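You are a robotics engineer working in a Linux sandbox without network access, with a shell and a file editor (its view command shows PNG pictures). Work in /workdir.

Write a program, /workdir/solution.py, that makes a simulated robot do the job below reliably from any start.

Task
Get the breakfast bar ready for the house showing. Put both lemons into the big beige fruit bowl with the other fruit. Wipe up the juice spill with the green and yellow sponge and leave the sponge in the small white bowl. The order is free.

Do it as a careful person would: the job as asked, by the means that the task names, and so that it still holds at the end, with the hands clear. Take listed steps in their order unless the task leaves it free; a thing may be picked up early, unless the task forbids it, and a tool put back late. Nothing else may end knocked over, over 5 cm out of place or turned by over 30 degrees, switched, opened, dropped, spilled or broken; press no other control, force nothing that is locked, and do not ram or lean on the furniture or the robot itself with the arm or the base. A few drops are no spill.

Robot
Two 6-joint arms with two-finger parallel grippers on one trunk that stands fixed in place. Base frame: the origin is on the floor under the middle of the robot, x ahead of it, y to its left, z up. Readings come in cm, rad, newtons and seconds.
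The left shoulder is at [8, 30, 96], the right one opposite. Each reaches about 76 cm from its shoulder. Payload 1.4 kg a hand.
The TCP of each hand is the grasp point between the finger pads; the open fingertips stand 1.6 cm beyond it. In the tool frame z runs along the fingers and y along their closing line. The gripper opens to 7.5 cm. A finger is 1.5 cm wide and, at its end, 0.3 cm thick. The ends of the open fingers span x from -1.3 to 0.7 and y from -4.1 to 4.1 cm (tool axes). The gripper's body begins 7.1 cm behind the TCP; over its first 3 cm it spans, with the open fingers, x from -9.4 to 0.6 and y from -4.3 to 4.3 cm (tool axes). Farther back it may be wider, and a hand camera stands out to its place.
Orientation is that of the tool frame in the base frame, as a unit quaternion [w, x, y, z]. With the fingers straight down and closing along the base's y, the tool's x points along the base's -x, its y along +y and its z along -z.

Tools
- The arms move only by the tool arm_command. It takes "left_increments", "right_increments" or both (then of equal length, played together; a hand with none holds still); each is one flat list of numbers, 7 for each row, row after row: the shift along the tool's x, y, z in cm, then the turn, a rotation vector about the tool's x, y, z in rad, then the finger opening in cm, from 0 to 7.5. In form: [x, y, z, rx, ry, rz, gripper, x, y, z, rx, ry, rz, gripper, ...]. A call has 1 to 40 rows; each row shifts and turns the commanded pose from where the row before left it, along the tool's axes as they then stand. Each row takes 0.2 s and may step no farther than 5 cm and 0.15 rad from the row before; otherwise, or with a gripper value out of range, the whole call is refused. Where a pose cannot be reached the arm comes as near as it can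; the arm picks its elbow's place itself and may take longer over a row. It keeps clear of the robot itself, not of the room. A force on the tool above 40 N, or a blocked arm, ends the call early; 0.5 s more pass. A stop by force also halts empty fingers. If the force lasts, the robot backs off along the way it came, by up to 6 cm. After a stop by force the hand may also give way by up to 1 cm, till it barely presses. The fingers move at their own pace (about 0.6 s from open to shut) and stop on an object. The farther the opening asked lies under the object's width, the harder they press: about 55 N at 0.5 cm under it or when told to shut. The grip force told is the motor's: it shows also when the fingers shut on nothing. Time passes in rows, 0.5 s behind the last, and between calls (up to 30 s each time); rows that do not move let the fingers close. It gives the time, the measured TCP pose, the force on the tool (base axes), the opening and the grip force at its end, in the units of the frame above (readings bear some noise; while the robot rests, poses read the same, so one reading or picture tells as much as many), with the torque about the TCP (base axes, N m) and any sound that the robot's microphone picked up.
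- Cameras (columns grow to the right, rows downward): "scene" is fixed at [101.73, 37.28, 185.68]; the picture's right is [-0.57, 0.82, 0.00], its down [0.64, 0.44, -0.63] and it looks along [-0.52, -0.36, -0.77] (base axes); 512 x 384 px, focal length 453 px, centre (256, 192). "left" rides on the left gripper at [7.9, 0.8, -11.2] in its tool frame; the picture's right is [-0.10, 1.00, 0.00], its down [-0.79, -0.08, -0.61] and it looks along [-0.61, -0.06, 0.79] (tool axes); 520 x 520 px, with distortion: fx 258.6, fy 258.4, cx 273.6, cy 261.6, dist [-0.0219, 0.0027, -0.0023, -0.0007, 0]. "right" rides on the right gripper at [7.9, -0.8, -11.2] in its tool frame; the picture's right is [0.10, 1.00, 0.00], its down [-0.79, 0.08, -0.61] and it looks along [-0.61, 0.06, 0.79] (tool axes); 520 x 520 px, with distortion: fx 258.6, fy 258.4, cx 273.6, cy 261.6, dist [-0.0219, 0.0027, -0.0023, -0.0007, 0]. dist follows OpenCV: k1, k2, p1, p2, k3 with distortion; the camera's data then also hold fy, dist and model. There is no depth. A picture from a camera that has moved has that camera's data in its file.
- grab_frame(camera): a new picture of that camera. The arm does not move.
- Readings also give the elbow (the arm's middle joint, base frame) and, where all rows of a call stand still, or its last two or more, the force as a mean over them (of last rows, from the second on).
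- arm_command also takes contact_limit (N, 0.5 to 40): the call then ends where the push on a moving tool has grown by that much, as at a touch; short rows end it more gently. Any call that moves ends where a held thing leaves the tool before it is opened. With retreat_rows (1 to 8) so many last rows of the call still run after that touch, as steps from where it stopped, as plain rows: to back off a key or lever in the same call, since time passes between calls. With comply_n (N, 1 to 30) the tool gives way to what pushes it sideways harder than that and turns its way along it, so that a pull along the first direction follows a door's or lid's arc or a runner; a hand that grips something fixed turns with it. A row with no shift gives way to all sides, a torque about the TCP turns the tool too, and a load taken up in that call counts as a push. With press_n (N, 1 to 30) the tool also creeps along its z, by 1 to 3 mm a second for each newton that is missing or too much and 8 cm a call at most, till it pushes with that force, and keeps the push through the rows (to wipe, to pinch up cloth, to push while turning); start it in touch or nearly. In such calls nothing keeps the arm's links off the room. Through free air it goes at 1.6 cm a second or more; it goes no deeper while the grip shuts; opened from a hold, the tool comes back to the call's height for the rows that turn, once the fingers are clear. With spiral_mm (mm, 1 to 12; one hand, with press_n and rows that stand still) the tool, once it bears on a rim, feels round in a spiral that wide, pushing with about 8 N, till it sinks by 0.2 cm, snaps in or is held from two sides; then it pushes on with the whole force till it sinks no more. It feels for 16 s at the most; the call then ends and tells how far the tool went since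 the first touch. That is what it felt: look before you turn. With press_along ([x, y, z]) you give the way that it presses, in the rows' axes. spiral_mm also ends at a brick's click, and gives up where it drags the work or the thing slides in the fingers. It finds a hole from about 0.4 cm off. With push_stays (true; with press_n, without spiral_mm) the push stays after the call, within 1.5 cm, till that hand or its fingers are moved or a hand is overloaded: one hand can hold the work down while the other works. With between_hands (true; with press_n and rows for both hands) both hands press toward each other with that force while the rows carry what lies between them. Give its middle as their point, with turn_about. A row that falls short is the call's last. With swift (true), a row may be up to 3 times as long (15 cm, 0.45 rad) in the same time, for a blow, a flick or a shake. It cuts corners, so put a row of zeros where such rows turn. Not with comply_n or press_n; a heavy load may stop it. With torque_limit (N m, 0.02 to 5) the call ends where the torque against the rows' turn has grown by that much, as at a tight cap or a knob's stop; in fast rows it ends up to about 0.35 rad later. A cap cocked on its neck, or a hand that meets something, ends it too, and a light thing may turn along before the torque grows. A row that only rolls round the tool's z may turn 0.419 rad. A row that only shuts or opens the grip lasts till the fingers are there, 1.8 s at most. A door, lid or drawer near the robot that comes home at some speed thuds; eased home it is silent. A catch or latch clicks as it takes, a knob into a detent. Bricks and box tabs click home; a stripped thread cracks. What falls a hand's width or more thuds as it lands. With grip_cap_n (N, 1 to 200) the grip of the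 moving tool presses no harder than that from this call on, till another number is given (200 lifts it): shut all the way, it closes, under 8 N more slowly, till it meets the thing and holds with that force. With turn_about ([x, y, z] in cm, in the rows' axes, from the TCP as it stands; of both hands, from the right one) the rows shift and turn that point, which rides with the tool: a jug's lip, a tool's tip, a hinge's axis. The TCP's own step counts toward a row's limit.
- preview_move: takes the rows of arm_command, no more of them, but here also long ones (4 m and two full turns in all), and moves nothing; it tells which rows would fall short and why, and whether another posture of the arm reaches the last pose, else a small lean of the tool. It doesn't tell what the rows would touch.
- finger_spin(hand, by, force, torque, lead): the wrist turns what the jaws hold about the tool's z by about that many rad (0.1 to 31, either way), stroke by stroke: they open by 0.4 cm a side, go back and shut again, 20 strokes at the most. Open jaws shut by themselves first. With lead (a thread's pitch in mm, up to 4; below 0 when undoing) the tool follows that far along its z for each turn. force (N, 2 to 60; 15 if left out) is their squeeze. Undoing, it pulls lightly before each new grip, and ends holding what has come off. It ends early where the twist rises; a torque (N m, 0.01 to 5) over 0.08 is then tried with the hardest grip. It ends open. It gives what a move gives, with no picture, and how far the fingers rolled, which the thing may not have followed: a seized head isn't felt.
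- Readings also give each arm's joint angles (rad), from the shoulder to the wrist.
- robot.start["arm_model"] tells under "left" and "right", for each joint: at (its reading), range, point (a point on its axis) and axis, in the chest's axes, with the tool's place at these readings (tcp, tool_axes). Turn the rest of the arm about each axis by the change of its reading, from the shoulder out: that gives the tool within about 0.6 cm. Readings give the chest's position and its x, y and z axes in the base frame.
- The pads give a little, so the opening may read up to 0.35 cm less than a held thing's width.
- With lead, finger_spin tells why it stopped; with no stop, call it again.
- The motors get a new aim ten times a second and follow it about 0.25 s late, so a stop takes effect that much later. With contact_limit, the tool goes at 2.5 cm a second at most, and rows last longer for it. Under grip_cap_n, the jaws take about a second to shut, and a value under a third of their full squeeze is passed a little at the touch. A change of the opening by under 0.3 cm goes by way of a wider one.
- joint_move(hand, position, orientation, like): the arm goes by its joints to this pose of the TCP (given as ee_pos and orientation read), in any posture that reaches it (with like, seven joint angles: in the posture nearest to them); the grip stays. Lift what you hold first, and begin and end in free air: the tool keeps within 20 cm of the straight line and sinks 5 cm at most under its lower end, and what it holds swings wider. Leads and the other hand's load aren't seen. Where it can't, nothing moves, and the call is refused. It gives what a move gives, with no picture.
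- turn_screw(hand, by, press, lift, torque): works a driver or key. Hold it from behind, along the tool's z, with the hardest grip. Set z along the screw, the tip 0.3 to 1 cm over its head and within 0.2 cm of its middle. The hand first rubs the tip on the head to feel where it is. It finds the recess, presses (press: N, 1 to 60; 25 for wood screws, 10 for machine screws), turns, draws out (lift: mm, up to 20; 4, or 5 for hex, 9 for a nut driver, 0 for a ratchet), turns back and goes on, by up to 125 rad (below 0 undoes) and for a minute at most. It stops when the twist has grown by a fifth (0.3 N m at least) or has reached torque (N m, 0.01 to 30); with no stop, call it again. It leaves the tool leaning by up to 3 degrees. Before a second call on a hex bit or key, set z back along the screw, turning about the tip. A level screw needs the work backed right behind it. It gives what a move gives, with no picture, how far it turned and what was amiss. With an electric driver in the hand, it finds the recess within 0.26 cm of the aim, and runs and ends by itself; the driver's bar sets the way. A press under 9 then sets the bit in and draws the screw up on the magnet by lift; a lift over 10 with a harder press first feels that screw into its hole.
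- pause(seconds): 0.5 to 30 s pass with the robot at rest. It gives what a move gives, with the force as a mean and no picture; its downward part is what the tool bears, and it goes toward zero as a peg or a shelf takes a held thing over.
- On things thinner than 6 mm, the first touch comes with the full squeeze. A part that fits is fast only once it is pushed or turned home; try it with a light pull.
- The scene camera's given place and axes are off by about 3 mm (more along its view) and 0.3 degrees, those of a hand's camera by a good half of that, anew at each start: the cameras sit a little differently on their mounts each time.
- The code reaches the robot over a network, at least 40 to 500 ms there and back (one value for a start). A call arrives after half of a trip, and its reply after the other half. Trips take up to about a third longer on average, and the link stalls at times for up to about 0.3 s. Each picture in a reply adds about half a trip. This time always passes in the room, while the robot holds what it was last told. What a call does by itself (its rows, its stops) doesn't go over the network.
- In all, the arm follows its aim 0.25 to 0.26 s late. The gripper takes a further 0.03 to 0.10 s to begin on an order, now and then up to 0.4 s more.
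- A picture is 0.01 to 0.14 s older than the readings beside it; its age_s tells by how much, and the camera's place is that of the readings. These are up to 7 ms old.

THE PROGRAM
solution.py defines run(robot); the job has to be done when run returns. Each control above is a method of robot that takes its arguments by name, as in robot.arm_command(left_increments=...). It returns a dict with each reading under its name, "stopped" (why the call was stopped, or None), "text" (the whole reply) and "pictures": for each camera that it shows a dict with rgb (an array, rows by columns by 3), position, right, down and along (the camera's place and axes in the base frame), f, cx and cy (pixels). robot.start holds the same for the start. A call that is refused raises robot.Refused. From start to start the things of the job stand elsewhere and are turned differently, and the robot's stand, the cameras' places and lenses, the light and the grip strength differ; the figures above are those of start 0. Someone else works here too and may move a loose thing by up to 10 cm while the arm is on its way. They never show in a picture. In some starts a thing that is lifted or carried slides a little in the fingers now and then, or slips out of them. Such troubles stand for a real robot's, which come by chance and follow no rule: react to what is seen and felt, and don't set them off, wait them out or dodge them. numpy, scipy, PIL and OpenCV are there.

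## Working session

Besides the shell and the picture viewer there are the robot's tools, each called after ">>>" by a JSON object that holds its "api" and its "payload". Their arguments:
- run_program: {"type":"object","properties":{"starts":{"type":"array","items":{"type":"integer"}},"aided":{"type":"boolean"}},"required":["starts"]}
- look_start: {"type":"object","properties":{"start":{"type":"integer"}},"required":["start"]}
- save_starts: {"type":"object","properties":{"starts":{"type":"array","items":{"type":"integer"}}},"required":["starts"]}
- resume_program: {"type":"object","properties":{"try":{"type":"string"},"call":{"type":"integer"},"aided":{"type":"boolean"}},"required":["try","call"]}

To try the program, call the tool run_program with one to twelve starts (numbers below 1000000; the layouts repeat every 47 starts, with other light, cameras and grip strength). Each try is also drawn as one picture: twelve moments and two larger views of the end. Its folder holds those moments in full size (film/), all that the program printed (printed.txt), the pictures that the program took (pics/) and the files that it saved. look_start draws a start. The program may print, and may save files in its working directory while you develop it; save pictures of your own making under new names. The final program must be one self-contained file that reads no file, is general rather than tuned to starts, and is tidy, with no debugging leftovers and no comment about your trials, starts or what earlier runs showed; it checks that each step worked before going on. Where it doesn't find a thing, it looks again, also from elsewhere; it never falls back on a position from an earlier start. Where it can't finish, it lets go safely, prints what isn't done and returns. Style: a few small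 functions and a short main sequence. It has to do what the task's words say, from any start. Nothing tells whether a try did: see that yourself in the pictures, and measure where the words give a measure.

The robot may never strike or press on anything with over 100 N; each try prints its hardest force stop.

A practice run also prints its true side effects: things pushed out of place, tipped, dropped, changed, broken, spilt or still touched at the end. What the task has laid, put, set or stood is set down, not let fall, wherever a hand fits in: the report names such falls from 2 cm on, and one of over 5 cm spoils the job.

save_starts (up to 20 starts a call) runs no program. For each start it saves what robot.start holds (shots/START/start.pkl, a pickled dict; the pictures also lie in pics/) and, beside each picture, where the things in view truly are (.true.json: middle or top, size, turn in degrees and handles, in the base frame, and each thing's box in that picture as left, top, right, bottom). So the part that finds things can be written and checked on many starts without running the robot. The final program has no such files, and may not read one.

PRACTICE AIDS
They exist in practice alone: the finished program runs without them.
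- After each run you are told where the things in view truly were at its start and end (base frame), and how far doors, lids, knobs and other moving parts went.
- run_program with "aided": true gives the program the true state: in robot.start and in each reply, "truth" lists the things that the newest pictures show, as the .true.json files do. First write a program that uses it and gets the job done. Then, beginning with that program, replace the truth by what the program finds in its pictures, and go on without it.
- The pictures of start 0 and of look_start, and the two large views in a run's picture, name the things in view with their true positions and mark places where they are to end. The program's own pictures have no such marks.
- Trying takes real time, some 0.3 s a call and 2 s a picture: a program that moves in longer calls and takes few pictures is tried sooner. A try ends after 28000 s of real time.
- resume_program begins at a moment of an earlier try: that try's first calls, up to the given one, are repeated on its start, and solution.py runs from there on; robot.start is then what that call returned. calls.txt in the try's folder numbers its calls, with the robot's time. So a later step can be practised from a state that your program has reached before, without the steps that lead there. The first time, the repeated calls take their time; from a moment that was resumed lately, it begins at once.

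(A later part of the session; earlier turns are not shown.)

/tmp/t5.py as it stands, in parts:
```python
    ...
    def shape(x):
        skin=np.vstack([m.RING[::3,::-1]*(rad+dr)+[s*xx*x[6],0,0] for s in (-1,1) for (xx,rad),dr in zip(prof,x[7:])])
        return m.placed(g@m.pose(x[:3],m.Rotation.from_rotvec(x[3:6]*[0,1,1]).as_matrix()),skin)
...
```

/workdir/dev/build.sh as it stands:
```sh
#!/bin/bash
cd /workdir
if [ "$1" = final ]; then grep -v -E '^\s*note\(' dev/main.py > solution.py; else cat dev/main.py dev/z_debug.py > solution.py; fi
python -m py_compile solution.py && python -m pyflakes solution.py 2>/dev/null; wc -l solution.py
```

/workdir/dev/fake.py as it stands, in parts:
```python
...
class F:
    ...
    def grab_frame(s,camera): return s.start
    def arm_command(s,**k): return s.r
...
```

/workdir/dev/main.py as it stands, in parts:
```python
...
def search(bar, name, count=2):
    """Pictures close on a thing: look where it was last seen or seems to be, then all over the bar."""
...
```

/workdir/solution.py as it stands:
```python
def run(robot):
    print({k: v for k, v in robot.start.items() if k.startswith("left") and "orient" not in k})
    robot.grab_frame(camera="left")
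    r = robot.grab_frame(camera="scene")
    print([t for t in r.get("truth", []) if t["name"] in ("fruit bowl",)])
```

>>> {"api": "resume_program", "payload": {"try": "044_start32", "call": 147, "aided": true}}

```text
start 32: the program ran to its end; ended at 215 s after 2 calls; force stops 0; side effects: fruit bowl is still touched; sponge was laid on the spill, not wiped over it; lemon does not stay where it was left; picture: runs/046_start32/film.png
truly, at the start (base frame, cm): lemon middle [55.2, 38.7, 96.2], turned 63.0 degrees; fruit bowl middle [67.0, 6.0, 100.5], turned 90.0 degrees; lemon middle [64.5, 36.8, 95.8], turned 140.0 degrees; sponge middle [52.4, -19.4, 94.1]; cereal bowl middle [50.7, -41.9, 95.9], turned 9.0 degrees; side plate middle [61.0, 36.0, 93.5], turned 90.0 degrees; orange middle [59.2, -0.5, 101.8], turned 22.0 degrees
truly, at the end (base frame, cm): lemon middle [55.0, 14.0, 104.0], turned 46.0 degrees; fruit bowl middle [65.3, 6.6, 100.5], turned 90.0 degrees; lemon middle [53.4, 5.1, 102.8], turned 133.0 degrees; sponge middle [52.4, -19.4, 94.1]; cereal bowl middle [50.7, -41.9, 95.9], turned 9.0 degrees; orange middle [57.6, -0.1, 101.7], turned 22.0 degrees; apple middle [57.8, 9.3, 100.0], turned -153.0 degrees; orange middle [61.8, 4.0, 97.5], turned 132.0 degrees; orange middle [61.5, 15.8, 101.6], turned -50.0 degrees; orange middle [64.3, 10.9, 97.7], turned 88.0 degrees; apple middle [66.3, -1.4, 99.6], turned -101.0 degrees; orange middle [69.2, 4.9, 97.6], turned 167.0 degrees; apple middle [71.3, 11.8, 99.4], turned -50.0 degrees; side plate middle [61.0, 36.0, 93.5], turned 90.0 degrees
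{'left_ee_pos': [52.56, 5.05, 103.05], 'left_ft_force': [-10.3, 5.8, -22.6], 'left_wrist_torque': [-1.02, -0.25, -0.32], 'left_opening': 6.46, 'left_grasp_force': 1.0, 'left_joint angles': [0.438, 0.723, 0.0, 0.707, 1.122, 1.499, 0.389], 'left_elbow': [23.6, 21.7, 115.81], "left joints allow a turn about the tool's z of": [2.443, -1.571]}
[{'name': 'fruit bowl', 'centre': [65.3, 6.6, 100.5], 'size': [37.2, 36.3, 16.1], 'yaw': 90.0, 'tilt': 0, 'foot_top_z': [92.5, 108.6]}]
```

```bash
cd /workdir; dev/build.sh; python - <<'EOF'
import glob,cv2,numpy as np
ims=[cv2.imread(f) for r in ('045','046') for f in sorted(glob.glob(f'/workdir/runs/{r}_start32/pics/*.png'))]
cv2.imwrite('/tmp/m.png',np.hstack([cv2.resize(i if i.shape[0]==520 else i[60:350,130:420],(420,420)) for i in ims]))
EOF
```

```text
1246 solution.py
```

View /tmp/m.png

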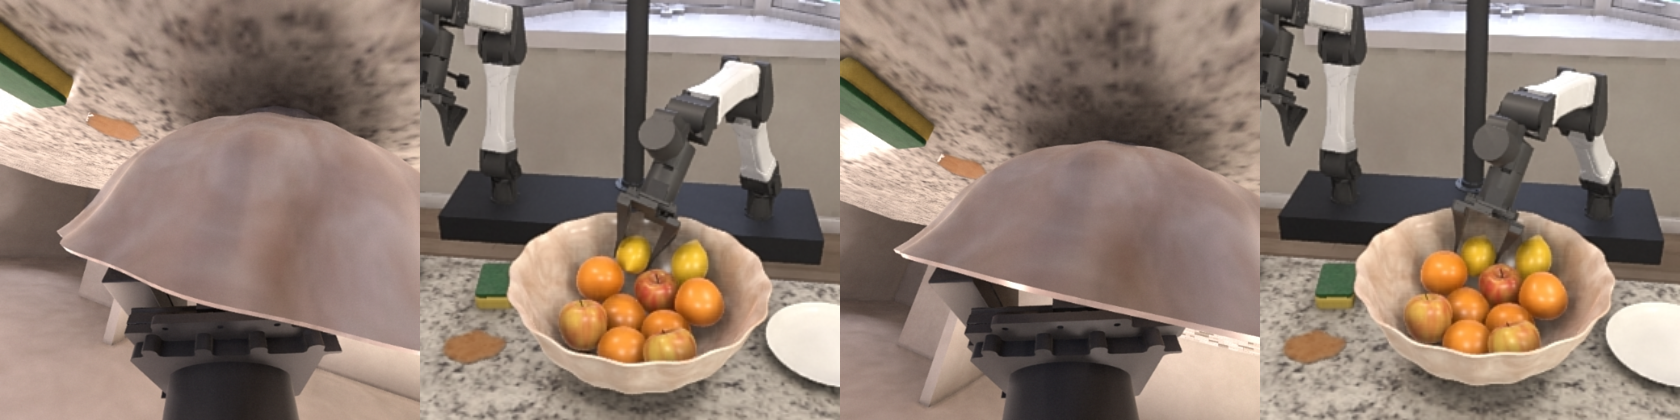

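```bash
cd /workdir; cat > dev/probe.sh <<'EOS'
#!/bin/bash
# probe.sh '[(dx,dy,dz,grip),...]' : base-frame moves of the left hand, for resume_program
cat > /workdir/solution.py <<EOF
import numpy as np
from scipy.spatial.transform import Rotation
def run(robot):
    r = robot.start
    print(r["left_ee_pos"], r["left_ft_force"], r["left_opening"])
    for *d, g in $1:
        R = Rotation.from_quat(np.roll(r["left_orientation"], -1)).as_matrix()
        n = int(np.linalg.norm(d)) + 1
        r = robot.arm_command(left_increments=[*(R.T @ d / n), 0, 0, 0, g] * n)
        print(d, r["left_ee_pos"], r["left_ft_force"], r["left_opening"], r["stopped"])
    r = robot.grab_frame(camera="scene")
    print([(t["centre"], t["tilt"]) for t in r.get("truth", []) if t["name"] in ("fruit bowl",)])
EOF
EOS
chmod +x dev/probe.sh; dev/probe.sh '[(0,0,3,6.44),(0,0,1,6.44)]'
```

```text
(no output)
```

>>> {"api": "resume_program", "payload": {"try": "044_start32", "call": 146, "aided": true}}

```text
start 32: the program ran to its end; ended at 215 s after 3 calls; force stops 0; side effects: lemon is still touched; fruit bowl is still touched; sponge was laid on the spill, not wiped over it; picture: runs/047_start32/film.png
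truly, at the start (base frame, cm): lemon middle [55.2, 38.7, 96.2], turned 63.0 degrees; fruit bowl middle [67.0, 6.0, 100.5], turned 90.0 degrees; lemon middle [64.5, 36.8, 95.8], turned 140.0 degrees; sponge middle [52.4, -19.4, 94.1]; cereal bowl middle [50.7, -41.9, 95.9], turned 9.0 degrees; side plate middle [61.0, 36.0, 93.5], turned 90.0 degrees; orange middle [59.2, -0.5, 101.8], turned 22.0 degrees
truly, at the end (base frame, cm): lemon middle [56.6, 13.5, 104.1], turned 46.0 degrees; fruit bowl middle [67.0, 6.0, 100.5], turned 90.0 degrees; lemon middle [55.0, 4.6, 102.9], turned 132.0 degrees; sponge middle [52.4, -19.4, 94.1]; cereal bowl middle [50.7, -41.9, 95.9], turned 9.0 degrees; orange middle [59.2, -0.6, 101.7], turned 22.0 degrees; apple middle [59.5, 8.8, 100.0], turned -153.0 degrees; orange middle [63.5, 3.4, 97.5], turned 132.0 degrees; orange middle [63.1, 15.2, 101.6], turned -50.0 degrees; orange middle [66.0, 10.4, 97.7], turned 88.0 degrees; apple middle [68.0, -1.9, 99.6], turned -101.0 degrees; orange middle [70.8, 4.4, 97.6], turned 167.0 degrees; apple middle [73.0, 11.3, 99.4], turned -50.0 degrees; side plate middle [61.0, 36.0, 93.5], turned 90.0 degrees
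[54.98, 4.2, 103.73] [0.4, 0.3, 2.5] 6.44
[0, 0, 3] [54.65, 4.29, 103.31] [-5.3, 3.0, -9.4] 6.44 None
[0, 0, 1] [54.51, 4.34, 103.2] [-6.3, 4.7, -13.4] 6.46 None
[([67.0, 6.0, 100.5], 0)]
```

```bash
cd /workdir; dev/probe.sh '[(0,0,3,6.44),(0,0,-3,6.44),(2,0,0,6.44),(0,0,3,6.44),(-1,0,1,6.44)]'
```

```text
(no output)
```

>>> {"api": "resume_program", "payload": {"try": "044_start32", "call": 146, "aided": true}}

```text
start 32: the program ran to its end; ended at 219 s after 6 calls; force stops 0; side effects: lemon is still touched; sponge was laid on the spill, not wiped over it; picture: runs/048_start32/film.png
truly, at the start (base frame, cm): lemon middle [55.2, 38.7, 96.2], turned 63.0 degrees; fruit bowl middle [67.0, 6.0, 100.5], turned 90.0 degrees; lemon middle [64.5, 36.8, 95.8], turned 140.0 degrees; sponge middle [52.4, -19.4, 94.1]; cereal bowl middle [50.7, -41.9, 95.9], turned 9.0 degrees; side plate middle [61.0, 36.0, 93.5], turned 90.0 degrees; orange middle [59.2, -0.5, 101.8], turned 22.0 degrees
truly, at the end (base frame, cm): lemon middle [56.7, 13.5, 103.9], turned 44.0 degrees; fruit bowl middle [67.0, 6.0, 100.5], turned 90.0 degrees; lemon middle [55.2, 4.5, 102.8], turned 111.0 degrees; sponge middle [52.4, -19.4, 94.1]; cereal bowl middle [50.7, -41.9, 95.9], turned 9.0 degrees; orange middle [59.5, -0.8, 101.7], turned 22.0 degrees; apple middle [59.7, 8.8, 99.8], turned -153.0 degrees; orange middle [63.6, 3.4, 97.5], turned 133.0 degrees; orange middle [63.2, 15.3, 101.6], turned -49.0 degrees; orange middle [66.0, 10.4, 97.7], turned 87.0 degrees; apple middle [68.1, -2.0, 99.6], turned -101.0 degrees; orange middle [70.9, 4.3, 97.6], turned 167.0 degrees; apple middle [73.0, 11.2, 99.4], turned -49.0 degrees; side plate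 middle [61.0, 36.0, 93.5], turned 90.0 degrees
[54.98, 4.2, 103.73] [0.4, 0.3, 2.5] 6.44
[0, 0, 3] [54.65, 4.29, 103.31] [-5.7, 3.1, -9.5] 6.44 None
[0, 0, -3] [54.9, 4.17, 103.6] [6.2, -1.6, 5.6] 6.44 None
[2, 0, 0] [55.23, 4.35, 102.95] [-10.2, 4.6, -2.3] 6.44 None
[0, 0, 3] [55.67, 4.46, 104.52] [4.2, -1.2, 1.7] 6.44 None
[-1, 0, 1] [55.28, 4.47, 104.48] [0.7, 1.0, -1.9] 6.44 None
[([67.0, 6.0, 100.5], 0)]
```

```bash
cd /workdir; dev/probe.sh '[(0,0,3,6.44),(1.5,0,-0.5,5.5),(0,0,0,5.5),(0,0,3,5.5),(-2,0,3,5.5)]'
```

```text
(no output)
```

>>> {"api": "resume_program", "payload": {"try": "044_start32", "call": 146, "aided": true}}

```text
start 32: the program ran to its end; ended at 219 s after 6 calls; force stops 0; side effects: lemon is still touched; sponge was laid on the spill, not wiped over it; picture: runs/049_start32/film.png
truly, at the start (base frame, cm): lemon middle [55.2, 38.7, 96.2], turned 63.0 degrees; fruit bowl middle [67.0, 6.0, 100.5], turned 90.0 degrees; lemon middle [64.5, 36.8, 95.8], turned 140.0 degrees; sponge middle [52.4, -19.4, 94.1]; cereal bowl middle [50.7, -41.9, 95.9], turned 9.0 degrees; side plate middle [61.0, 36.0, 93.5], turned 90.0 degrees; orange middle [59.2, -0.5, 101.8], turned 22.0 degrees
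truly, at the end (base frame, cm): lemon middle [56.6, 13.5, 104.1], turned 46.0 degrees; fruit bowl middle [67.0, 6.0, 100.5], turned 90.0 degrees; lemon middle [53.6, 4.4, 106.8], turned 120.0 degrees; sponge middle [52.4, -19.4, 94.1]; cereal bowl middle [50.7, -41.9, 95.9], turned 9.0 degrees; orange middle [59.4, -0.8, 101.8], turned 23.0 degrees; apple middle [59.5, 8.8, 100.0], turned -153.0 degrees; orange middle [63.5, 3.4, 97.5], turned 133.0 degrees; orange middle [63.1, 15.2, 101.6], turned -49.0 degrees; orange middle [66.0, 10.4, 97.7], turned 88.0 degrees; apple middle [68.0, -1.9, 99.6], turned -101.0 degrees; orange middle [70.9, 4.4, 97.6], turned 166.0 degrees; apple middle [73.0, 11.3, 99.4], turned -50.0 degrees; side plate middle [61.0, 36.0, 93.5], turned 90.0 degrees
[54.98, 4.2, 103.73] [0.4, 0.3, 2.5] 6.44
[0, 0, 3] [54.65, 4.29, 103.31] [-5.7, 3.1, -9.5] 6.44 None
[1.5, 0, -0.5] [54.91, 4.67, 104.71] [-14.1, 6.8, -6.9] 5.63 None
[0, 0, 0] [54.9, 4.64, 104.73] [-7.0, 4.7, -2.2] 5.63 None
[0, 0, 3] [54.98, 4.56, 105.02] [2.5, -1.1, 0.7] 5.63 None
[-2, 0, 3] [53.16, 4.8, 107.53] [-2.3, 1.9, -3.1] 5.63 None
[([67.0, 6.0, 100.5], 0)]
```

```bash
cd /workdir; diff dev/main.py dev/old/main_044.py && dev/build.sh; python - <<'EOF'
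import glob,re,numpy as np
np.set_printoptions(precision=2,suppress=True)
E={k:[] for k in ('kept','second','first3','mean3','mean2','median_all')}
for f in sorted(glob.glob('/workdir/runs/039_*/printed.txt')+glob.glob('/workdir/runs/04[123]_*/printed.txt')):
    P=[];n=0
    for l in open(f):
        n+='===== put_away_lemons' in l
        if n>2: break
        m=re.search(r'dish fruit bowl \[([^\]]*)\] ([\d.\-]+) (\d+)',l)
        if m: P.append([*np.array(m[1].split(),float)[:2],int(m[3])])
    P=np.array(P); c=np.median(P[:,:2],0); t=np.round((c-[57,1])/5)*5+[57,1]
    E['kept'].append(P[0,:2]-t); E['second'].append(P[1,:2]-t); E['first3'].append(P[P[:,2]==3][0,:2]-t); E['mean3'].append(P[P[:,2]==3][:,:2].mean(0)-t); E['mean2'].append(P[P[:,2]==2][:,:2].mean(0)-t); E['median_all'].append(c-t)
for k,v in E.items():
    v=np.array(v); print(k,len(v),'mean',v.mean(0),'std',v.std(0),'min',v.min(0),'max',v.max(0))
EOF
```

```text
1246 solution.py
kept 48 mean [-0.17 -0.02] std [0.57 0.58] min [-2.2 -1.8] max [1.2 1.2]
second 48 mean [-0.19 -0.01] std [0.57 0.57] min [-2.  -1.8] max [1.2 1.2]
first3 48 mean [-0.22  0.08] std [0.75 0.57] min [-2.2 -1.4] max [1.8 1.2]
mean3 48 mean [-0.19  0.03] std [0.65 0.55] min [-1.9 -1.2] max [1.4 1. ]
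mean2 48 mean [-0.05  0.  ] std [0.56 0.51] min [-1.85 -1.51] max [1.46 1.07]
median_all 48 mean [-0.07  0.02] std [0.58 0.55] min [-2.  -1.6] max [1.4 1.2]
```

>>> {"api": "run_program", "payload": {"starts": [32,33,34]}}

```text
start 32: the program ran to its end; ended at 547 s after 314 calls; force stops 0; side effects: none; picture: runs/050_start32/film.png
truly, at the start (base frame, cm): lemon middle [55.2, 38.7, 96.2], turned 63.0 degrees; fruit bowl middle [67.0, 6.0, 100.5], turned 90.0 degrees; lemon middle [64.5, 36.8, 95.8], turned 140.0 degrees; sponge middle [52.4, -19.4, 94.1]; cereal bowl middle [50.7, -41.9, 95.9], turned 9.0 degrees; side plate middle [61.0, 36.0, 93.5], turned 90.0 degrees; orange middle [59.2, -0.5, 101.8], turned 22.0 degrees
truly, at the end (base frame, cm): lemon middle [56.5, 13.3, 104.3], turned 45.0 degrees; fruit bowl middle [67.0, 6.0, 100.5], turned 90.0 degrees; lemon middle [55.1, 4.6, 103.4], turned 111.0 degrees; sponge middle [50.8, -41.7, 96.5]; cereal bowl middle [50.7, -41.9, 95.9], turned 9.0 degrees; side plate middle [61.0, 36.0, 93.5], turned 90.0 degrees; orange middle [63.0, 15.2, 101.6], turned -52.0 degrees; apple middle [59.4, 8.8, 100.0], turned -152.0 degrees

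start 33: the program ran to its end; ended at 482 s after 259 calls; force stops 0; side effects: none; picture: runs/050_start33/film.png
truly, at the start (base frame, cm): lemon middle [55.2, 33.7, 96.2], turned 63.0 degrees; fruit bowl middle [67.0, 1.0, 100.5], turned 90.0 degrees; lemon middle [64.5, 31.8, 95.8], turned 140.0 degrees; sponge middle [53.0, -23.0, 94.1]; cereal bowl middle [52.3, -44.5, 95.9], turned 168.0 degrees; side plate middle [61.0, 31.0, 93.5], turned 90.0 degrees; orange middle [59.2, -5.5, 101.8], turned 22.0 degrees; orange middle [62.8, 10.1, 101.6], turned -53.0 degrees; apple middle [59.3, 3.7, 100.0], turned -152.0 degrees; orange middle [65.9, 5.4, 97.7], turned 90.0 degrees; orange middle [63.5, -1.5, 97.5], turned 132.0 degrees
truly, at the end (base frame, cm): lemon middle [56.4, 8.0, 104.6], turned 70.0 degrees; fruit bowl middle [67.0, 1.0, 100.5], turned 90.0 degrees; lemon middle [55.1, -0.3, 103.7], turned 80.0 degrees; sponge middle [52.4, -44.4, 96.5]; cereal bowl middle [52.3, -44.5, 95.9], turned 168.0 degrees; side plate middle [61.0, 31.0, 93.5], turned 90.0 degrees; orange middle [59.2, -5.6, 101.8], turned 21.0 degrees; orange middle [62.9, 10.1, 101.6], turned -53.0 degrees

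start 34: the program ran to its end; ended at 499 s after 266 calls; force stops 0; side effects: none; picture: runs/050_start34/film.png
truly, at the start (base frame, cm): lemon middle [55.2, 38.7, 96.2], turned 63.0 degrees; fruit bowl middle [67.0, 6.0, 100.5], turned 90.0 degrees; lemon middle [64.5, 36.8, 95.8], turned 140.0 degrees; sponge middle [55.1, -19.4, 94.1]; cereal bowl middle [50.4, -43.6, 95.9], turned -33.0 degrees; side plate middle [61.0, 36.0, 93.5], turned 90.0 degrees; orange middle [59.2, -0.5, 101.8], turned 22.0 degrees
truly, at the end (base frame, cm): lemon middle [56.6, 13.4, 104.1], turned 52.0 degrees; fruit bowl middle [67.0, 6.0, 100.5], turned 90.0 degrees; lemon middle [55.1, 4.5, 102.8], turned 133.0 degrees; sponge middle [50.4, -43.7, 96.5]; cereal bowl middle [50.4, -43.6, 95.9], turned -33.0 degrees; side plate middle [61.0, 36.0, 93.5], turned 90.0 degrees; orange middle [63.1, 15.3, 101.6], turned -49.0 degrees; apple middle [59.5, 8.8, 99.9], turned -154.0 degrees
```

```bash
cd /workdir; ls; ls dev; wc -l dev/main.py; sed -n 1,420p dev/main.py
```

```text
__pycache__
dev
pics
runs
shots
solution.py
start0
a_core.py
b_exp.py
b_sponge.py
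b_task.py
bowls.py
build.sh
cover.py
dishcheck.py
ed.py
endview.py
faint.py
fake.py
feas.py
firstlook.py
fit.py
fview.py
harvest.py
hollow.py
hybrid.py
kin.py
lags.py
layouts.pkl
layouts.py
lem.py
main.py
mont.py
moves.py
old
pics.py
probe.sh
pv.py
reg.py
replay.py
scene.py
scenes.pkl
selfmask.py
shape.py
show.sh
tips.py
wgap.py
wview.py
x_wipe.py
y_fault.py
y_move.py
y_side.py
z_debug.py
1185 dev/main.py
"""Put both lemons into the fruit bowl, wipe up the juice, leave the sponge in the small bowl.

Lengths are in cm and angles in rad. A pose is a 4 x 4 matrix, a ball is (x, y, z, radius).
Each arm learns its own joint errors by matching the granite's grain between its hand camera
and the scene camera. Every move is checked against a model of what stands on the bar.
"""
import re
from collections import namedtuple
from contextlib import suppress
from functools import lru_cache

import cv2
import numpy as np
from scipy import ndimage
from scipy.linalg import block_diag
from scipy.optimize import least_squares
from scipy.spatial.distance import cdist
from scipy.spatial.transform import Rotation

norm = np.linalg.norm

# The bar's height and the sizes of the things; a dish is its wall as (radius, height).
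TOP = 92.5
WALLS = {
    "fruit bowl": np.array([(0, 1.1), (5.4, 1.2), (10.5, 4), (13, 6.5), (15.4, 10), (17, 13.3), (18.2, 15.7)]),
    "small bowl": np.array([(0, 0.5), (3, 0.6), (4.9, 1.7), (6.4, 4), (7.35, 6.7)]),
    "plate": np.array([(0, 0.3), (5, 0.4), (9.9, 1.9)]),
}
FRUIT_RADIUS = 3.65
LEMON_RADIUS = 2.9
SPONGE_HALF = np.array([4.65, 3.15, 1.58])
POOR_HOLD = 4  # the cost of a wipe that misses a good part of the spill

# The arm's joints are base, shoulder, elbow, wrist pitch, wrist yaw and roll.
UPPER_ARM, FOREARM, ELBOW_BEND, WRIST = 26.41, 25.23, 0.239, 7.37
WRIST_TO_TCP = np.array([4.41, 0, 16.64])
JOINT_MIN = np.array([-2.0, -1.4, 0.45, -1.5, -1.4, -2.0])
JOINT_MAX = np.array([2.0, 2.0, 2.9, 1.52, 1.4, 2.0])
JOINT_PLAY = np.array([0.003, 0.002, 0.002, 0.004, 0.005, 0.005])
CAMERA = np.array([7.9, 0, -11.2])
FINGERS_DOWN = np.diag([-1.0, 1, -1])
OPEN = 7.5

UP = np.array([0, 0, 1.0])
RING = np.array([(np.cos(a), np.sin(a), 0) for a in np.arange(48) * np.pi / 24])


class Trouble(Exception):
    """A step that did not work."""


class Missing(Trouble):
    """A thing that is nowhere to be seen."""


# ---------------------------------------------------------------- geometry

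def pose(position, axes=np.eye(3)):
    position = np.asarray(position, float)
    result = np.zeros(np.broadcast_shapes(position.shape[:-1], axes.shape[:-2]) + (4, 4))
    result[..., :3, :3], result[..., :3, 3], result[..., 3, 3] = axes, position, 1
    return result


def turn(order, angles):
    return Rotation.from_euler(order, angles).as_matrix()


def placed(poses, points):
    """Points or balls given in a pose's own frame, in the outer frame."""
    moved = points[:, :3] @ poses[..., :3, :3].swapaxes(-1, -2) + poses[..., None, :3, 3]
    return np.concatenate([moved, np.broadcast_to(points[:, 3:], moved.shape[:-2] + points[:, 3:].shape)], -1)


def backed(poses, distance):
    """Tool poses drawn back by a distance, half upward and half along the fingers."""
    return pose(distance * unit(UP - poses[..., :3, 2])) @ poses


def ways_in(poses):
    return np.array([backed(poses, distance) for distance in (0, 2, 4, 7)])


def grid(*axes):
    return np.stack(np.meshgrid(*axes, indexing="ij"), -1).reshape(-1, len(axes)).astype(float)


def span(half, step):
    return np.arange(-int(half / step), int(half / step) + 1) * step


def unit(vectors):
    return vectors / (norm(vectors, axis=-1, keepdims=True) + 1e-9)


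def lack(values, wanted):
    return np.maximum(wanted - values, 0)


def cheapest(costs, trouble):
    """The indices of the choices with a finite cost, cheapest first."""
    if not np.isfinite(costs).any():
        raise Trouble(trouble)
    return np.argsort(costs)[:np.isfinite(costs).sum()]


def barred(impossible):
    return np.where(impossible, np.inf, 0)


def main_parts(mask, least_share):
    """The connected parts of a mask that each make up more than a share of it."""
    labels, _ = ndimage.label(mask)
    return mask & (np.bincount(labels.ravel())[labels] > least_share * mask.sum())


@lru_cache
def wall_table(name):
    """Distances to a dish's wall by height and radius, in steps of 1 mm."""
    corners = np.rint(10 * WALLS[name]).astype(np.int32)
    return ndimage.distance_transform_edt(cv2.polylines(np.ones((400, 400), np.uint8), [corners], False, 0)) / 10 - 0.3


def wall_distance(name, offsets):
    """Distance to a dish's wall from points given relative to the middle of its foot."""
    cells = np.rint(10 * np.array([offsets[..., 2], np.hypot(offsets[..., 0], offsets[..., 1])]))
    return wall_table(name)[tuple(cells.clip(0, 399).astype(int))]


# What is picked up: its half sizes, points of its skin, balls that fill it, and the opening asked to hold it.
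Shape = namedtuple("Shape", "name half skin balls grip")


def lemon_shape():
    profile = [(0.3, 2.85), (1, 2.8), (1.8, 2.5), (2.5, 2), (3.2, 1.3), (3.6, 0.6), (4, 0.3)]
    skin = np.vstack([RING[::3, ::-1] * radius + [side * x, 0, 0] for side in (-1, 1) for x, radius in profile])
    return Shape("lemon", skin.max(0), skin, np.array([(0, 0, 0, LEMON_RADIUS), (-1.4, 0, 0, 2.3), (1.4, 0, 0, 2.3)]), 0.0)


def sponge_shape(half):
    skin = np.vstack([grid([-1, 1], [-1, 1], [-1, 1]) * (half - cut) for cut in ([0.5, 0, 0], [0, 0.5, 0])])
    balls = grid(*(np.linspace(1.45 - size, size - 1.45, round(size / 1.55)) for size in half), [1.55])
    return Shape("sponge", half, skin, balls, 1.3 * half[1])


def hand_balls(opening):
    """The fingers, gripper body, wrist and hand camera in the tool frame."""
    finger = np.array([(0.3, 0.2, 1.2, 0.4), (-0.9, 0.2, 1.2, 0.4), (0, 0.45, -0.5, 0.6), (-1.3, 0.3, -0.5, 0.5),
                       (-0.2, 0.7, -2.2, 0.8), (-2, 0.5, -2.2, 0.6), (-0.4, 0.95, -4, 1), (-2.7, 0.6, -4, 0.8),
                       (-0.5, 1.2, -6, 1.2), (-3.5, 0.9, -6, 1.1), (-7, 0.8, -7, 1.2)]) + [0, opening / 2, 0, 0]
    body = grid([-1.1, -4.4, -7.8], [-2.8, 0, 2.8], [-8.6], [1.9])
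    wrist = [(-4.4, 0, -12.5, 3.3), (-4.4, 0, -17, 3.5)]
    camera = [(1, 0, -11.5, 1.1), (3, 0, -11.5, 1.1), (5, 0, -11.7, 1.1), (8.5, 0, -12, 2.4)]
    return np.vstack([finger, finger * [1, -1, 1, 1], body, wrist, camera])


def links(q):
    """Shoulder, elbow, forearm's root, both wrist joints and the wrist's motor, relative to the arm's base."""
    upper, fore, wrist = np.moveaxis(q[..., 1:4].cumsum(-1), -1, 0)
    reach, height, points = 2.0, 0.0, []
    for length, angle in ((0, upper), (UPPER_ARM, upper), (FOREARM * np.sin(ELBOW_BEND), fore - np.pi / 2),
                          (FOREARM * np.cos(ELBOW_BEND), fore), (WRIST, wrist), (6, wrist - np.pi / 2)):
        reach, height = reach + length * np.sin(angle), height + length * np.cos(angle)
        points.append(np.stack([reach * np.cos(q[..., 0]), reach * np.sin(q[..., 0]), height], -1))
    return np.array(points)


def forward(q):
    """Tool poses relative to the arm's base for joint angles."""
    flat = q.reshape(-1, 6)
    axes = turn("Z", flat[:, :1]) @ turn("YXZ", np.c_[flat[:, 1:4].sum(1) - np.pi, flat[:, 4:]]) @ FINGERS_DOWN
    return pose(links(flat)[4] + axes @ WRIST_TO_TCP, axes).reshape(q.shape[:-1] + (4, 4))


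def inverse(poses):
    """Joint angles for tool poses; the elbow comes out nearly straight where a pose is too far."""
    x, y, z = np.moveaxis(poses[..., :3, 3] - poses[..., :3, :3] @ WRIST_TO_TCP, -1, 0)
    base = np.arctan2(y, x)
    level = (poses[..., 0, :3] + 1j * poses[..., 1, :3]) * np.exp(-1j * base)[..., None]
    pitch = np.pi - np.arctan2(level[..., 2].real, -poses[..., 2, 2])
    wrist = z + 1j * (np.hypot(x, y) - 2) - WRIST * np.exp(1j * pitch)
    elbow = np.arccos(np.clip((abs(wrist) ** 2 - UPPER_ARM ** 2 - FOREARM ** 2) / (2 * UPPER_ARM * FOREARM), -1, 0.987))
    shoulder = np.angle(wrist / (UPPER_ARM + FOREARM * np.exp(1j * elbow)))
    yaw, roll = np.arcsin(level[..., 2].imag.clip(-1, 1)), np.arctan2(-level[..., 0].imag, level[..., 1].imag)
    return np.stack([base, shoulder, elbow + ELBOW_BEND, pitch - shoulder - elbow - ELBOW_BEND, yaw, roll], -1)


# ---------------------------------------------------------------- pictures

class View:
    """A picture with its camera, its colour masks and its edges."""

    def __init__(self, picture):
        f = picture["f"]
        self.lens = np.array([[f, 0, picture["cx"]], [0, picture.get("fy", f), picture["cy"]], [0, 0, 1]])
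        axes = np.array([picture["right"], picture["down"], picture["along"]]).T
        self.pose = pose(picture["position"], Rotation.from_matrix(axes).as_matrix())
        self.rgb = cv2.undistort(picture["rgb"], self.lens, np.array(picture.get("dist", [0.0] * 5)))
        self.free = np.pad(np.ones(np.subtract(self.rgb.shape[:2], 4), np.uint8), 2)
        _, tint, light = cv2.split(cv2.cvtColor(self.rgb, cv2.COLOR_RGB2HSV))
        pale = tint <= max(70, np.percentile(tint, 60))
        grey = np.median(self.rgb[pale & (light >= np.median(light))], 0)
        even = cv2.GaussianBlur((self.rgb / np.maximum(grey, 1)).astype(np.float32), (0, 0), 0.7)
        self.masks = colour_masks(even)
        slope = (cv2.Sobel(even, -1, 1, 0) + 1j * cv2.Sobel(even, -1, 0, 1)) / 8
        self.edges = (ndimage.gaussian_filter((slope ** 2).sum(-1), 1)
                      / (ndimage.gaussian_filter((abs(slope) ** 2).sum(-1), 1) + 0.002))

    @property
    def eye(self):
        return self.pose[:3, 3]

    def project(self, points):
        seen = (points - self.eye) @ (self.pose[:3, :3] @ self.lens.T)
        return seen[..., :2] / np.maximum(seen[..., 2:], 1e-3)

    def rays(self, pixels):
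        return unit(np.insert(pixels, 2, 1, -1) @ (self.pose[:3, :3] @ np.linalg.inv(self.lens)).T)

    def on_counter(self, pixels):
        rays = self.rays(pixels)
        return self.eye + rays * (TOP - self.eye[2]) / np.minimum(rays[..., 2:], -1e-3)

    def at(self, image, points):
        """An image's values where the points appear; zero outside the picture."""
        pixels = np.rint(self.project(points)).astype(int)
        within = ((pixels >= 0) & (pixels < image.shape[1::-1])).all(-1)
        return image[pixels[..., 1] * within, pixels[..., 0] * within] * within

    def sees(self, bar, points):
        return (self.at(self.free, points) > 0) & ~bar.hides(self.eye, points)

    def blank_out(self, balls):
        depths = (balls[:, :3] - self.eye) @ self.pose[:3, 2]
        for pixel, radius, depth in zip(self.project(balls[:, :3]), balls[:, 3], depths):
            if depth > radius + 3.5:
                cv2.circle(self.free, pixel.astype(int).tolist(), int(self.lens[0, 0] * radius / depth) + 4, 0, -1)
        return self

    def edge_fit(self, curves):
        """For each point of closed curves, how well an edge runs along it (-1 to 1)."""
        pixels = self.project(curves) @ [1, 1j]
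        heading = np.angle(np.roll(pixels, 1, -1) - np.roll(pixels, -1, -1))
        return -(self.at(self.edges, curves) * np.exp(-2j * heading)).real


def colour_masks(even):
    """Masks of the things in a picture that is balanced on the grey of the room."""
    hue, tint, light = cv2.split(cv2.cvtColor(even, cv2.COLOR_RGB2HSV))

    def colour(first, last, least_tint, least_light):
        return (hue > first) & (hue < last) & (tint > least_tint) & (light > least_light)

    green = ndimage.binary_opening(colour(100, 175, 0.25, 0.15), iterations=2)
    sponge = ndimage.binary_propagation(green, mask=colour(42, 175, 0.25, 0.12) | colour(100, 175, 0.1, 0.3))
    yellow = ndimage.binary_opening(colour(42, 175, 0.35, 0.2))
    juice = ndimage.binary_dilation(colour(15, 38, 0.24, 0.3))
    warmth = ndimage.gaussian_filter(np.log((even[..., 0] + 0.1) / (even[..., 2] + 0.1)), 1.2)
    film = (warmth > 0.12) & (ndimage.white_tophat(warmth, 25) > 0.1)
    off_sponge = ~ndimage.binary_dilation(yellow, iterations=4)
    white = (ndimage.morphological_gradient(light, 5) < 0.12) & (tint < 0.2) & (light > 0.45)
    return {"sponge": ndimage.binary_fill_holes(sponge | yellow),
            "lemon": ndimage.binary_fill_holes(colour(39, 65, 0.4, 0.2) & ~sponge),
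            "fruit": ndimage.binary_fill_holes(tint > 0.36),
            "spill": juice & off_sponge, "smear": (juice | film) & off_sponge,
            "granite": (cv2.cornerMinEigenVal(light, 5) > 0.00015) & (tint < 0.15) & (light > 0.5),
            "glare": (light > 1.2) & (tint < 0.24),
            "fruit bowl": colour(0, 40, 0.06, 0.6), "small bowl": white | sponge | yellow, "plate": white}


def grain(rgb, size):
    grey = np.log(cv2.cvtColor(rgb, cv2.COLOR_RGB2GRAY).astype(np.float32) + 20)
    return (cv2.GaussianBlur(grey, (0, 0), size) - cv2.GaussianBlur(grey, (0, 0), 4 * size)).clip(-0.15, 0.15)


def match_grain(bar, view, search, half=26):
    """Points of the counter as the scene camera has them, and their pixels in a hand's picture."""
    ground = view.on_counter(np.indices(view.free.shape, float)[::-1].transpose(1, 2, 0))
    expected = grain(cv2.remap(bar.scene.rgb, bar.scene.project(ground).astype(np.float32), None, cv2.INTER_CUBIC), 2)
    actual = np.pad(grain(view.rgb, 2), search)
    near = norm(ground - view.eye, axis=-1) < 3.5 * (view.eye[2] - TOP)
    pairs, spots = [], grid(*(range(half, size - half, 20) for size in near.shape)).astype(int)
    points = ground[tuple(spots.T)]
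    for v, u in spots[view.sees(bar, points) & bar.scene.sees(bar, points)]:
        patch = expected[v - half:v + half + 1, u - half:u + half + 1]
        if near[v, u] and patch.std() > 0.01:
            window = actual[v - half:v + half + 2 * search + 1, u - half:u + half + 2 * search + 1]
            _, score, _, best = cv2.minMaxLoc(cv2.matchTemplate(window, patch, cv2.TM_CCOEFF_NORMED))
            if score > 0.55 and 0 < min(best) and max(best) < 2 * search:
                pairs.append([(u, v), (u + best[0] - search, v + best[1] - search)])
    if len(pairs) < 25:
        return None
    pairs = np.array(pairs, float)
    pairs = pairs[cv2.findHomography(pairs[:, 0], pairs[:, 1], cv2.RANSAC, 2.5)[1].ravel() > 0]
    return (view.on_counter(pairs[:, 0]), pairs[:, 1]) if len(pairs) >= 25 else None


def counter_edge(scene):
    """The line that best parts the speckled counter top from the floor, as (inward normal, offset)."""
    points = bar_grid([0], 1.0)
    votes = scene.at((ndimage.uniform_filter(1.0 * scene.masks["granite"], 15) > 0.6) - 0.35, points)
    angles, offsets = grid(span(0.4, 0.02), np.arange(20, 60)).T
    lines = np.array([np.cos(angles), np.sin(angles), offsets])
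    return lines[:, (votes @ (points[:, :2] @ lines[:2] > offsets)).argmax()]


# ---------------------------------------------------------------- the bar

class Bar:
    """The counter, the places of the things on it as last seen, and the arms at it."""

    def __init__(self, robot):
        self.robot = robot
        self.scene = View(robot.start["pictures"]["scene"])
        self.edge = counter_edge(self.scene)
        self.arms = [Arm(robot, self, name) for name in ("right", "left")]
        self.dishes = {}
        self.shapes = {"lemon": lemon_shape(), "sponge": sponge_shape(SPONGE_HALF)}
        self.loose = {"lemon": [], "sponge": []}
        self.fruit = np.zeros((0, 4))
        self.spill = np.zeros((0, 3))
        self.last_seen = {}
        self.laid = []  # where lemons were let go in the fruit bowl, the last one first
        self.wiped = []  # the spill as it was before each wipe
        self.floor = TOP + 7  # the hands stay above this till the bar has been surveyed

    def clearance(self, balls, floor=True):
        """The least gap between each set of balls and the things, with or without the counter."""
        points = balls[..., :3].reshape(-1, 3)
        things = np.vstack([self.fruit] + [placed(at, self.shapes[name].balls) for name in self.loose for at in self.loose[name]])
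        gaps = [points[:, 2] - floor * self.floor, (cdist(things[:, :3], points) - things[:, 3:]).min(0, initial=99)]
        gaps += [wall_distance(name, points - foot) for name, foot in self.dishes.items()]
        return (np.min(gaps, 0).reshape(balls.shape[:-1]) - balls[..., 3]).min(-1)

    def headroom(self, balls):
        """How far each set of balls stays above anything that may stand unseen on the counter."""
        return (balls[..., 2] - balls[..., 3]).min(-1) - TOP - (7 if "fruit bowl" in self.dishes else 17)

    def inland(self, points):
        """How far points lie beyond the counter's near edge."""
        return points[..., :2] @ self.edge[:2] - self.edge[2]

    def inside(self, name, points):
        offsets, wall = points - self.dishes[name], WALLS[name]
        return norm(offsets[..., :2], axis=-1) < np.interp(offsets[..., 2], wall[1:, 1], wall[1:, 0])

    def hides(self, eye, points):
        """Whether a dish's wall lies between the eye and each point."""
        hidden = np.zeros(np.broadcast_shapes(eye.shape, points.shape)[:-1], bool)
        for name in self.dishes:
            within = self.inside(name, points)
            hidden |= within & (points[..., 2] < TOP + 0.2)
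            for height in WALLS[name][2:, 1]:
                part = ((TOP + height - points[..., 2:]) / np.maximum(eye[..., 2:] - points[..., 2:], 0.1)).clip(0, 1)
                hidden |= self.inside(name, points + part * (eye - points)) != within
        return hidden

    def scene_view(self):
        view = View(self.robot.grab_frame(camera="scene")["pictures"]["scene"])
        for arm in self.arms:
            view.blank_out(arm.limbs(arm.q)).blank_out(arm.body(arm.tool()))
        return view

    def use(self, arm):
        """Make an arm the working one; the other gets out of its way."""
        if arm is not self.arm:
            self.arm.park()
            self.arm = arm

    def look_at(self, point, radius=10, count=2):
        """Pictures of a place by the scene camera and by the hand that is nearer or holds something."""
        if not self.arm.held:
            self.use(min(self.arms, key=lambda arm: norm(point - arm.base) - 10 * (arm is self.arm)))
        return self.arm.look_at(point, radius, count) + [self.scene_view()]


# ---------------------------------------------------------------- the arms

class Arm:
    """One arm: its calibrated kinematics, its moves, its camera and what it holds."""

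    def __init__(self, robot, bar, name):
        self.robot, self.bar, self.name = robot, bar, name
        self.side = 1 if name == "left" else -1
        self.base = np.add(robot.start["chest position"], [6, 30 * self.side, 0])
        self.errors = np.zeros(18)  # joint offsets, base shift, camera shift on its mount, present joint play
        self.doubt = np.diag([0.015, 0.015, 0.015, 0.07, 0.03, 0.07, 2.5, 2.5, 0.7, 0.12, 0.12, 0.2]) ** 2
        self.grip = OPEN
        self.held = self.hold = self.taken_at = None  # a shape, its pose in the tool frame, the grasp's pose
        self.read(robot.start)

    @property
    def calibrated(self):
        return self.doubt[5, 5] < 0.02 ** 2

    def read(self, reply):
        j = reply[self.name + "_joint angles"]
        self.q = np.array([-self.side * j[0], j[1], j[3], j[4], self.side * (j[5] - np.pi / 2), self.side * j[6]])
        self.opening = reply[self.name + "_opening"]
        self.gripping = self.opening > 1 and reply[self.name + "_grasp_force"] > 2

    def tool(self, q=None):
        q = self.q if q is None else q
        return pose(self.base + self.errors[6:9]) @ forward(q + self.errors[:6] + self.errors[12:])

    def joints(self, poses):
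        return inverse(pose(-self.base - self.errors[6:9]) @ poses) - self.errors[:6] - self.errors[12:]

    def reaches(self, poses, spare=1.0):
        """Whether each pose lies within the joints' ranges and keeps the camera off the upper arm."""
        q, margin = self.joints(poses), spare * np.array([0, 0, 0.15, 0.05, 0, 0.03])
        camera = placed(poses, CAMERA[None])[..., 0, :] - self.base
        outward = camera[..., 0] * np.cos(q[..., 0]) + camera[..., 1] * np.sin(q[..., 0]) - 2
        off_upper_arm = outward * np.cos(q[..., 1]) - camera[..., 2] * np.sin(q[..., 1])
        return ((q > JOINT_MIN + margin) & (q < JOINT_MAX - margin)).all(-1) & (off_upper_arm > 9)

    def facing(self, point):
        x, y, _ = point - self.base
        return turn("Z", np.arctan2(y, x))
```

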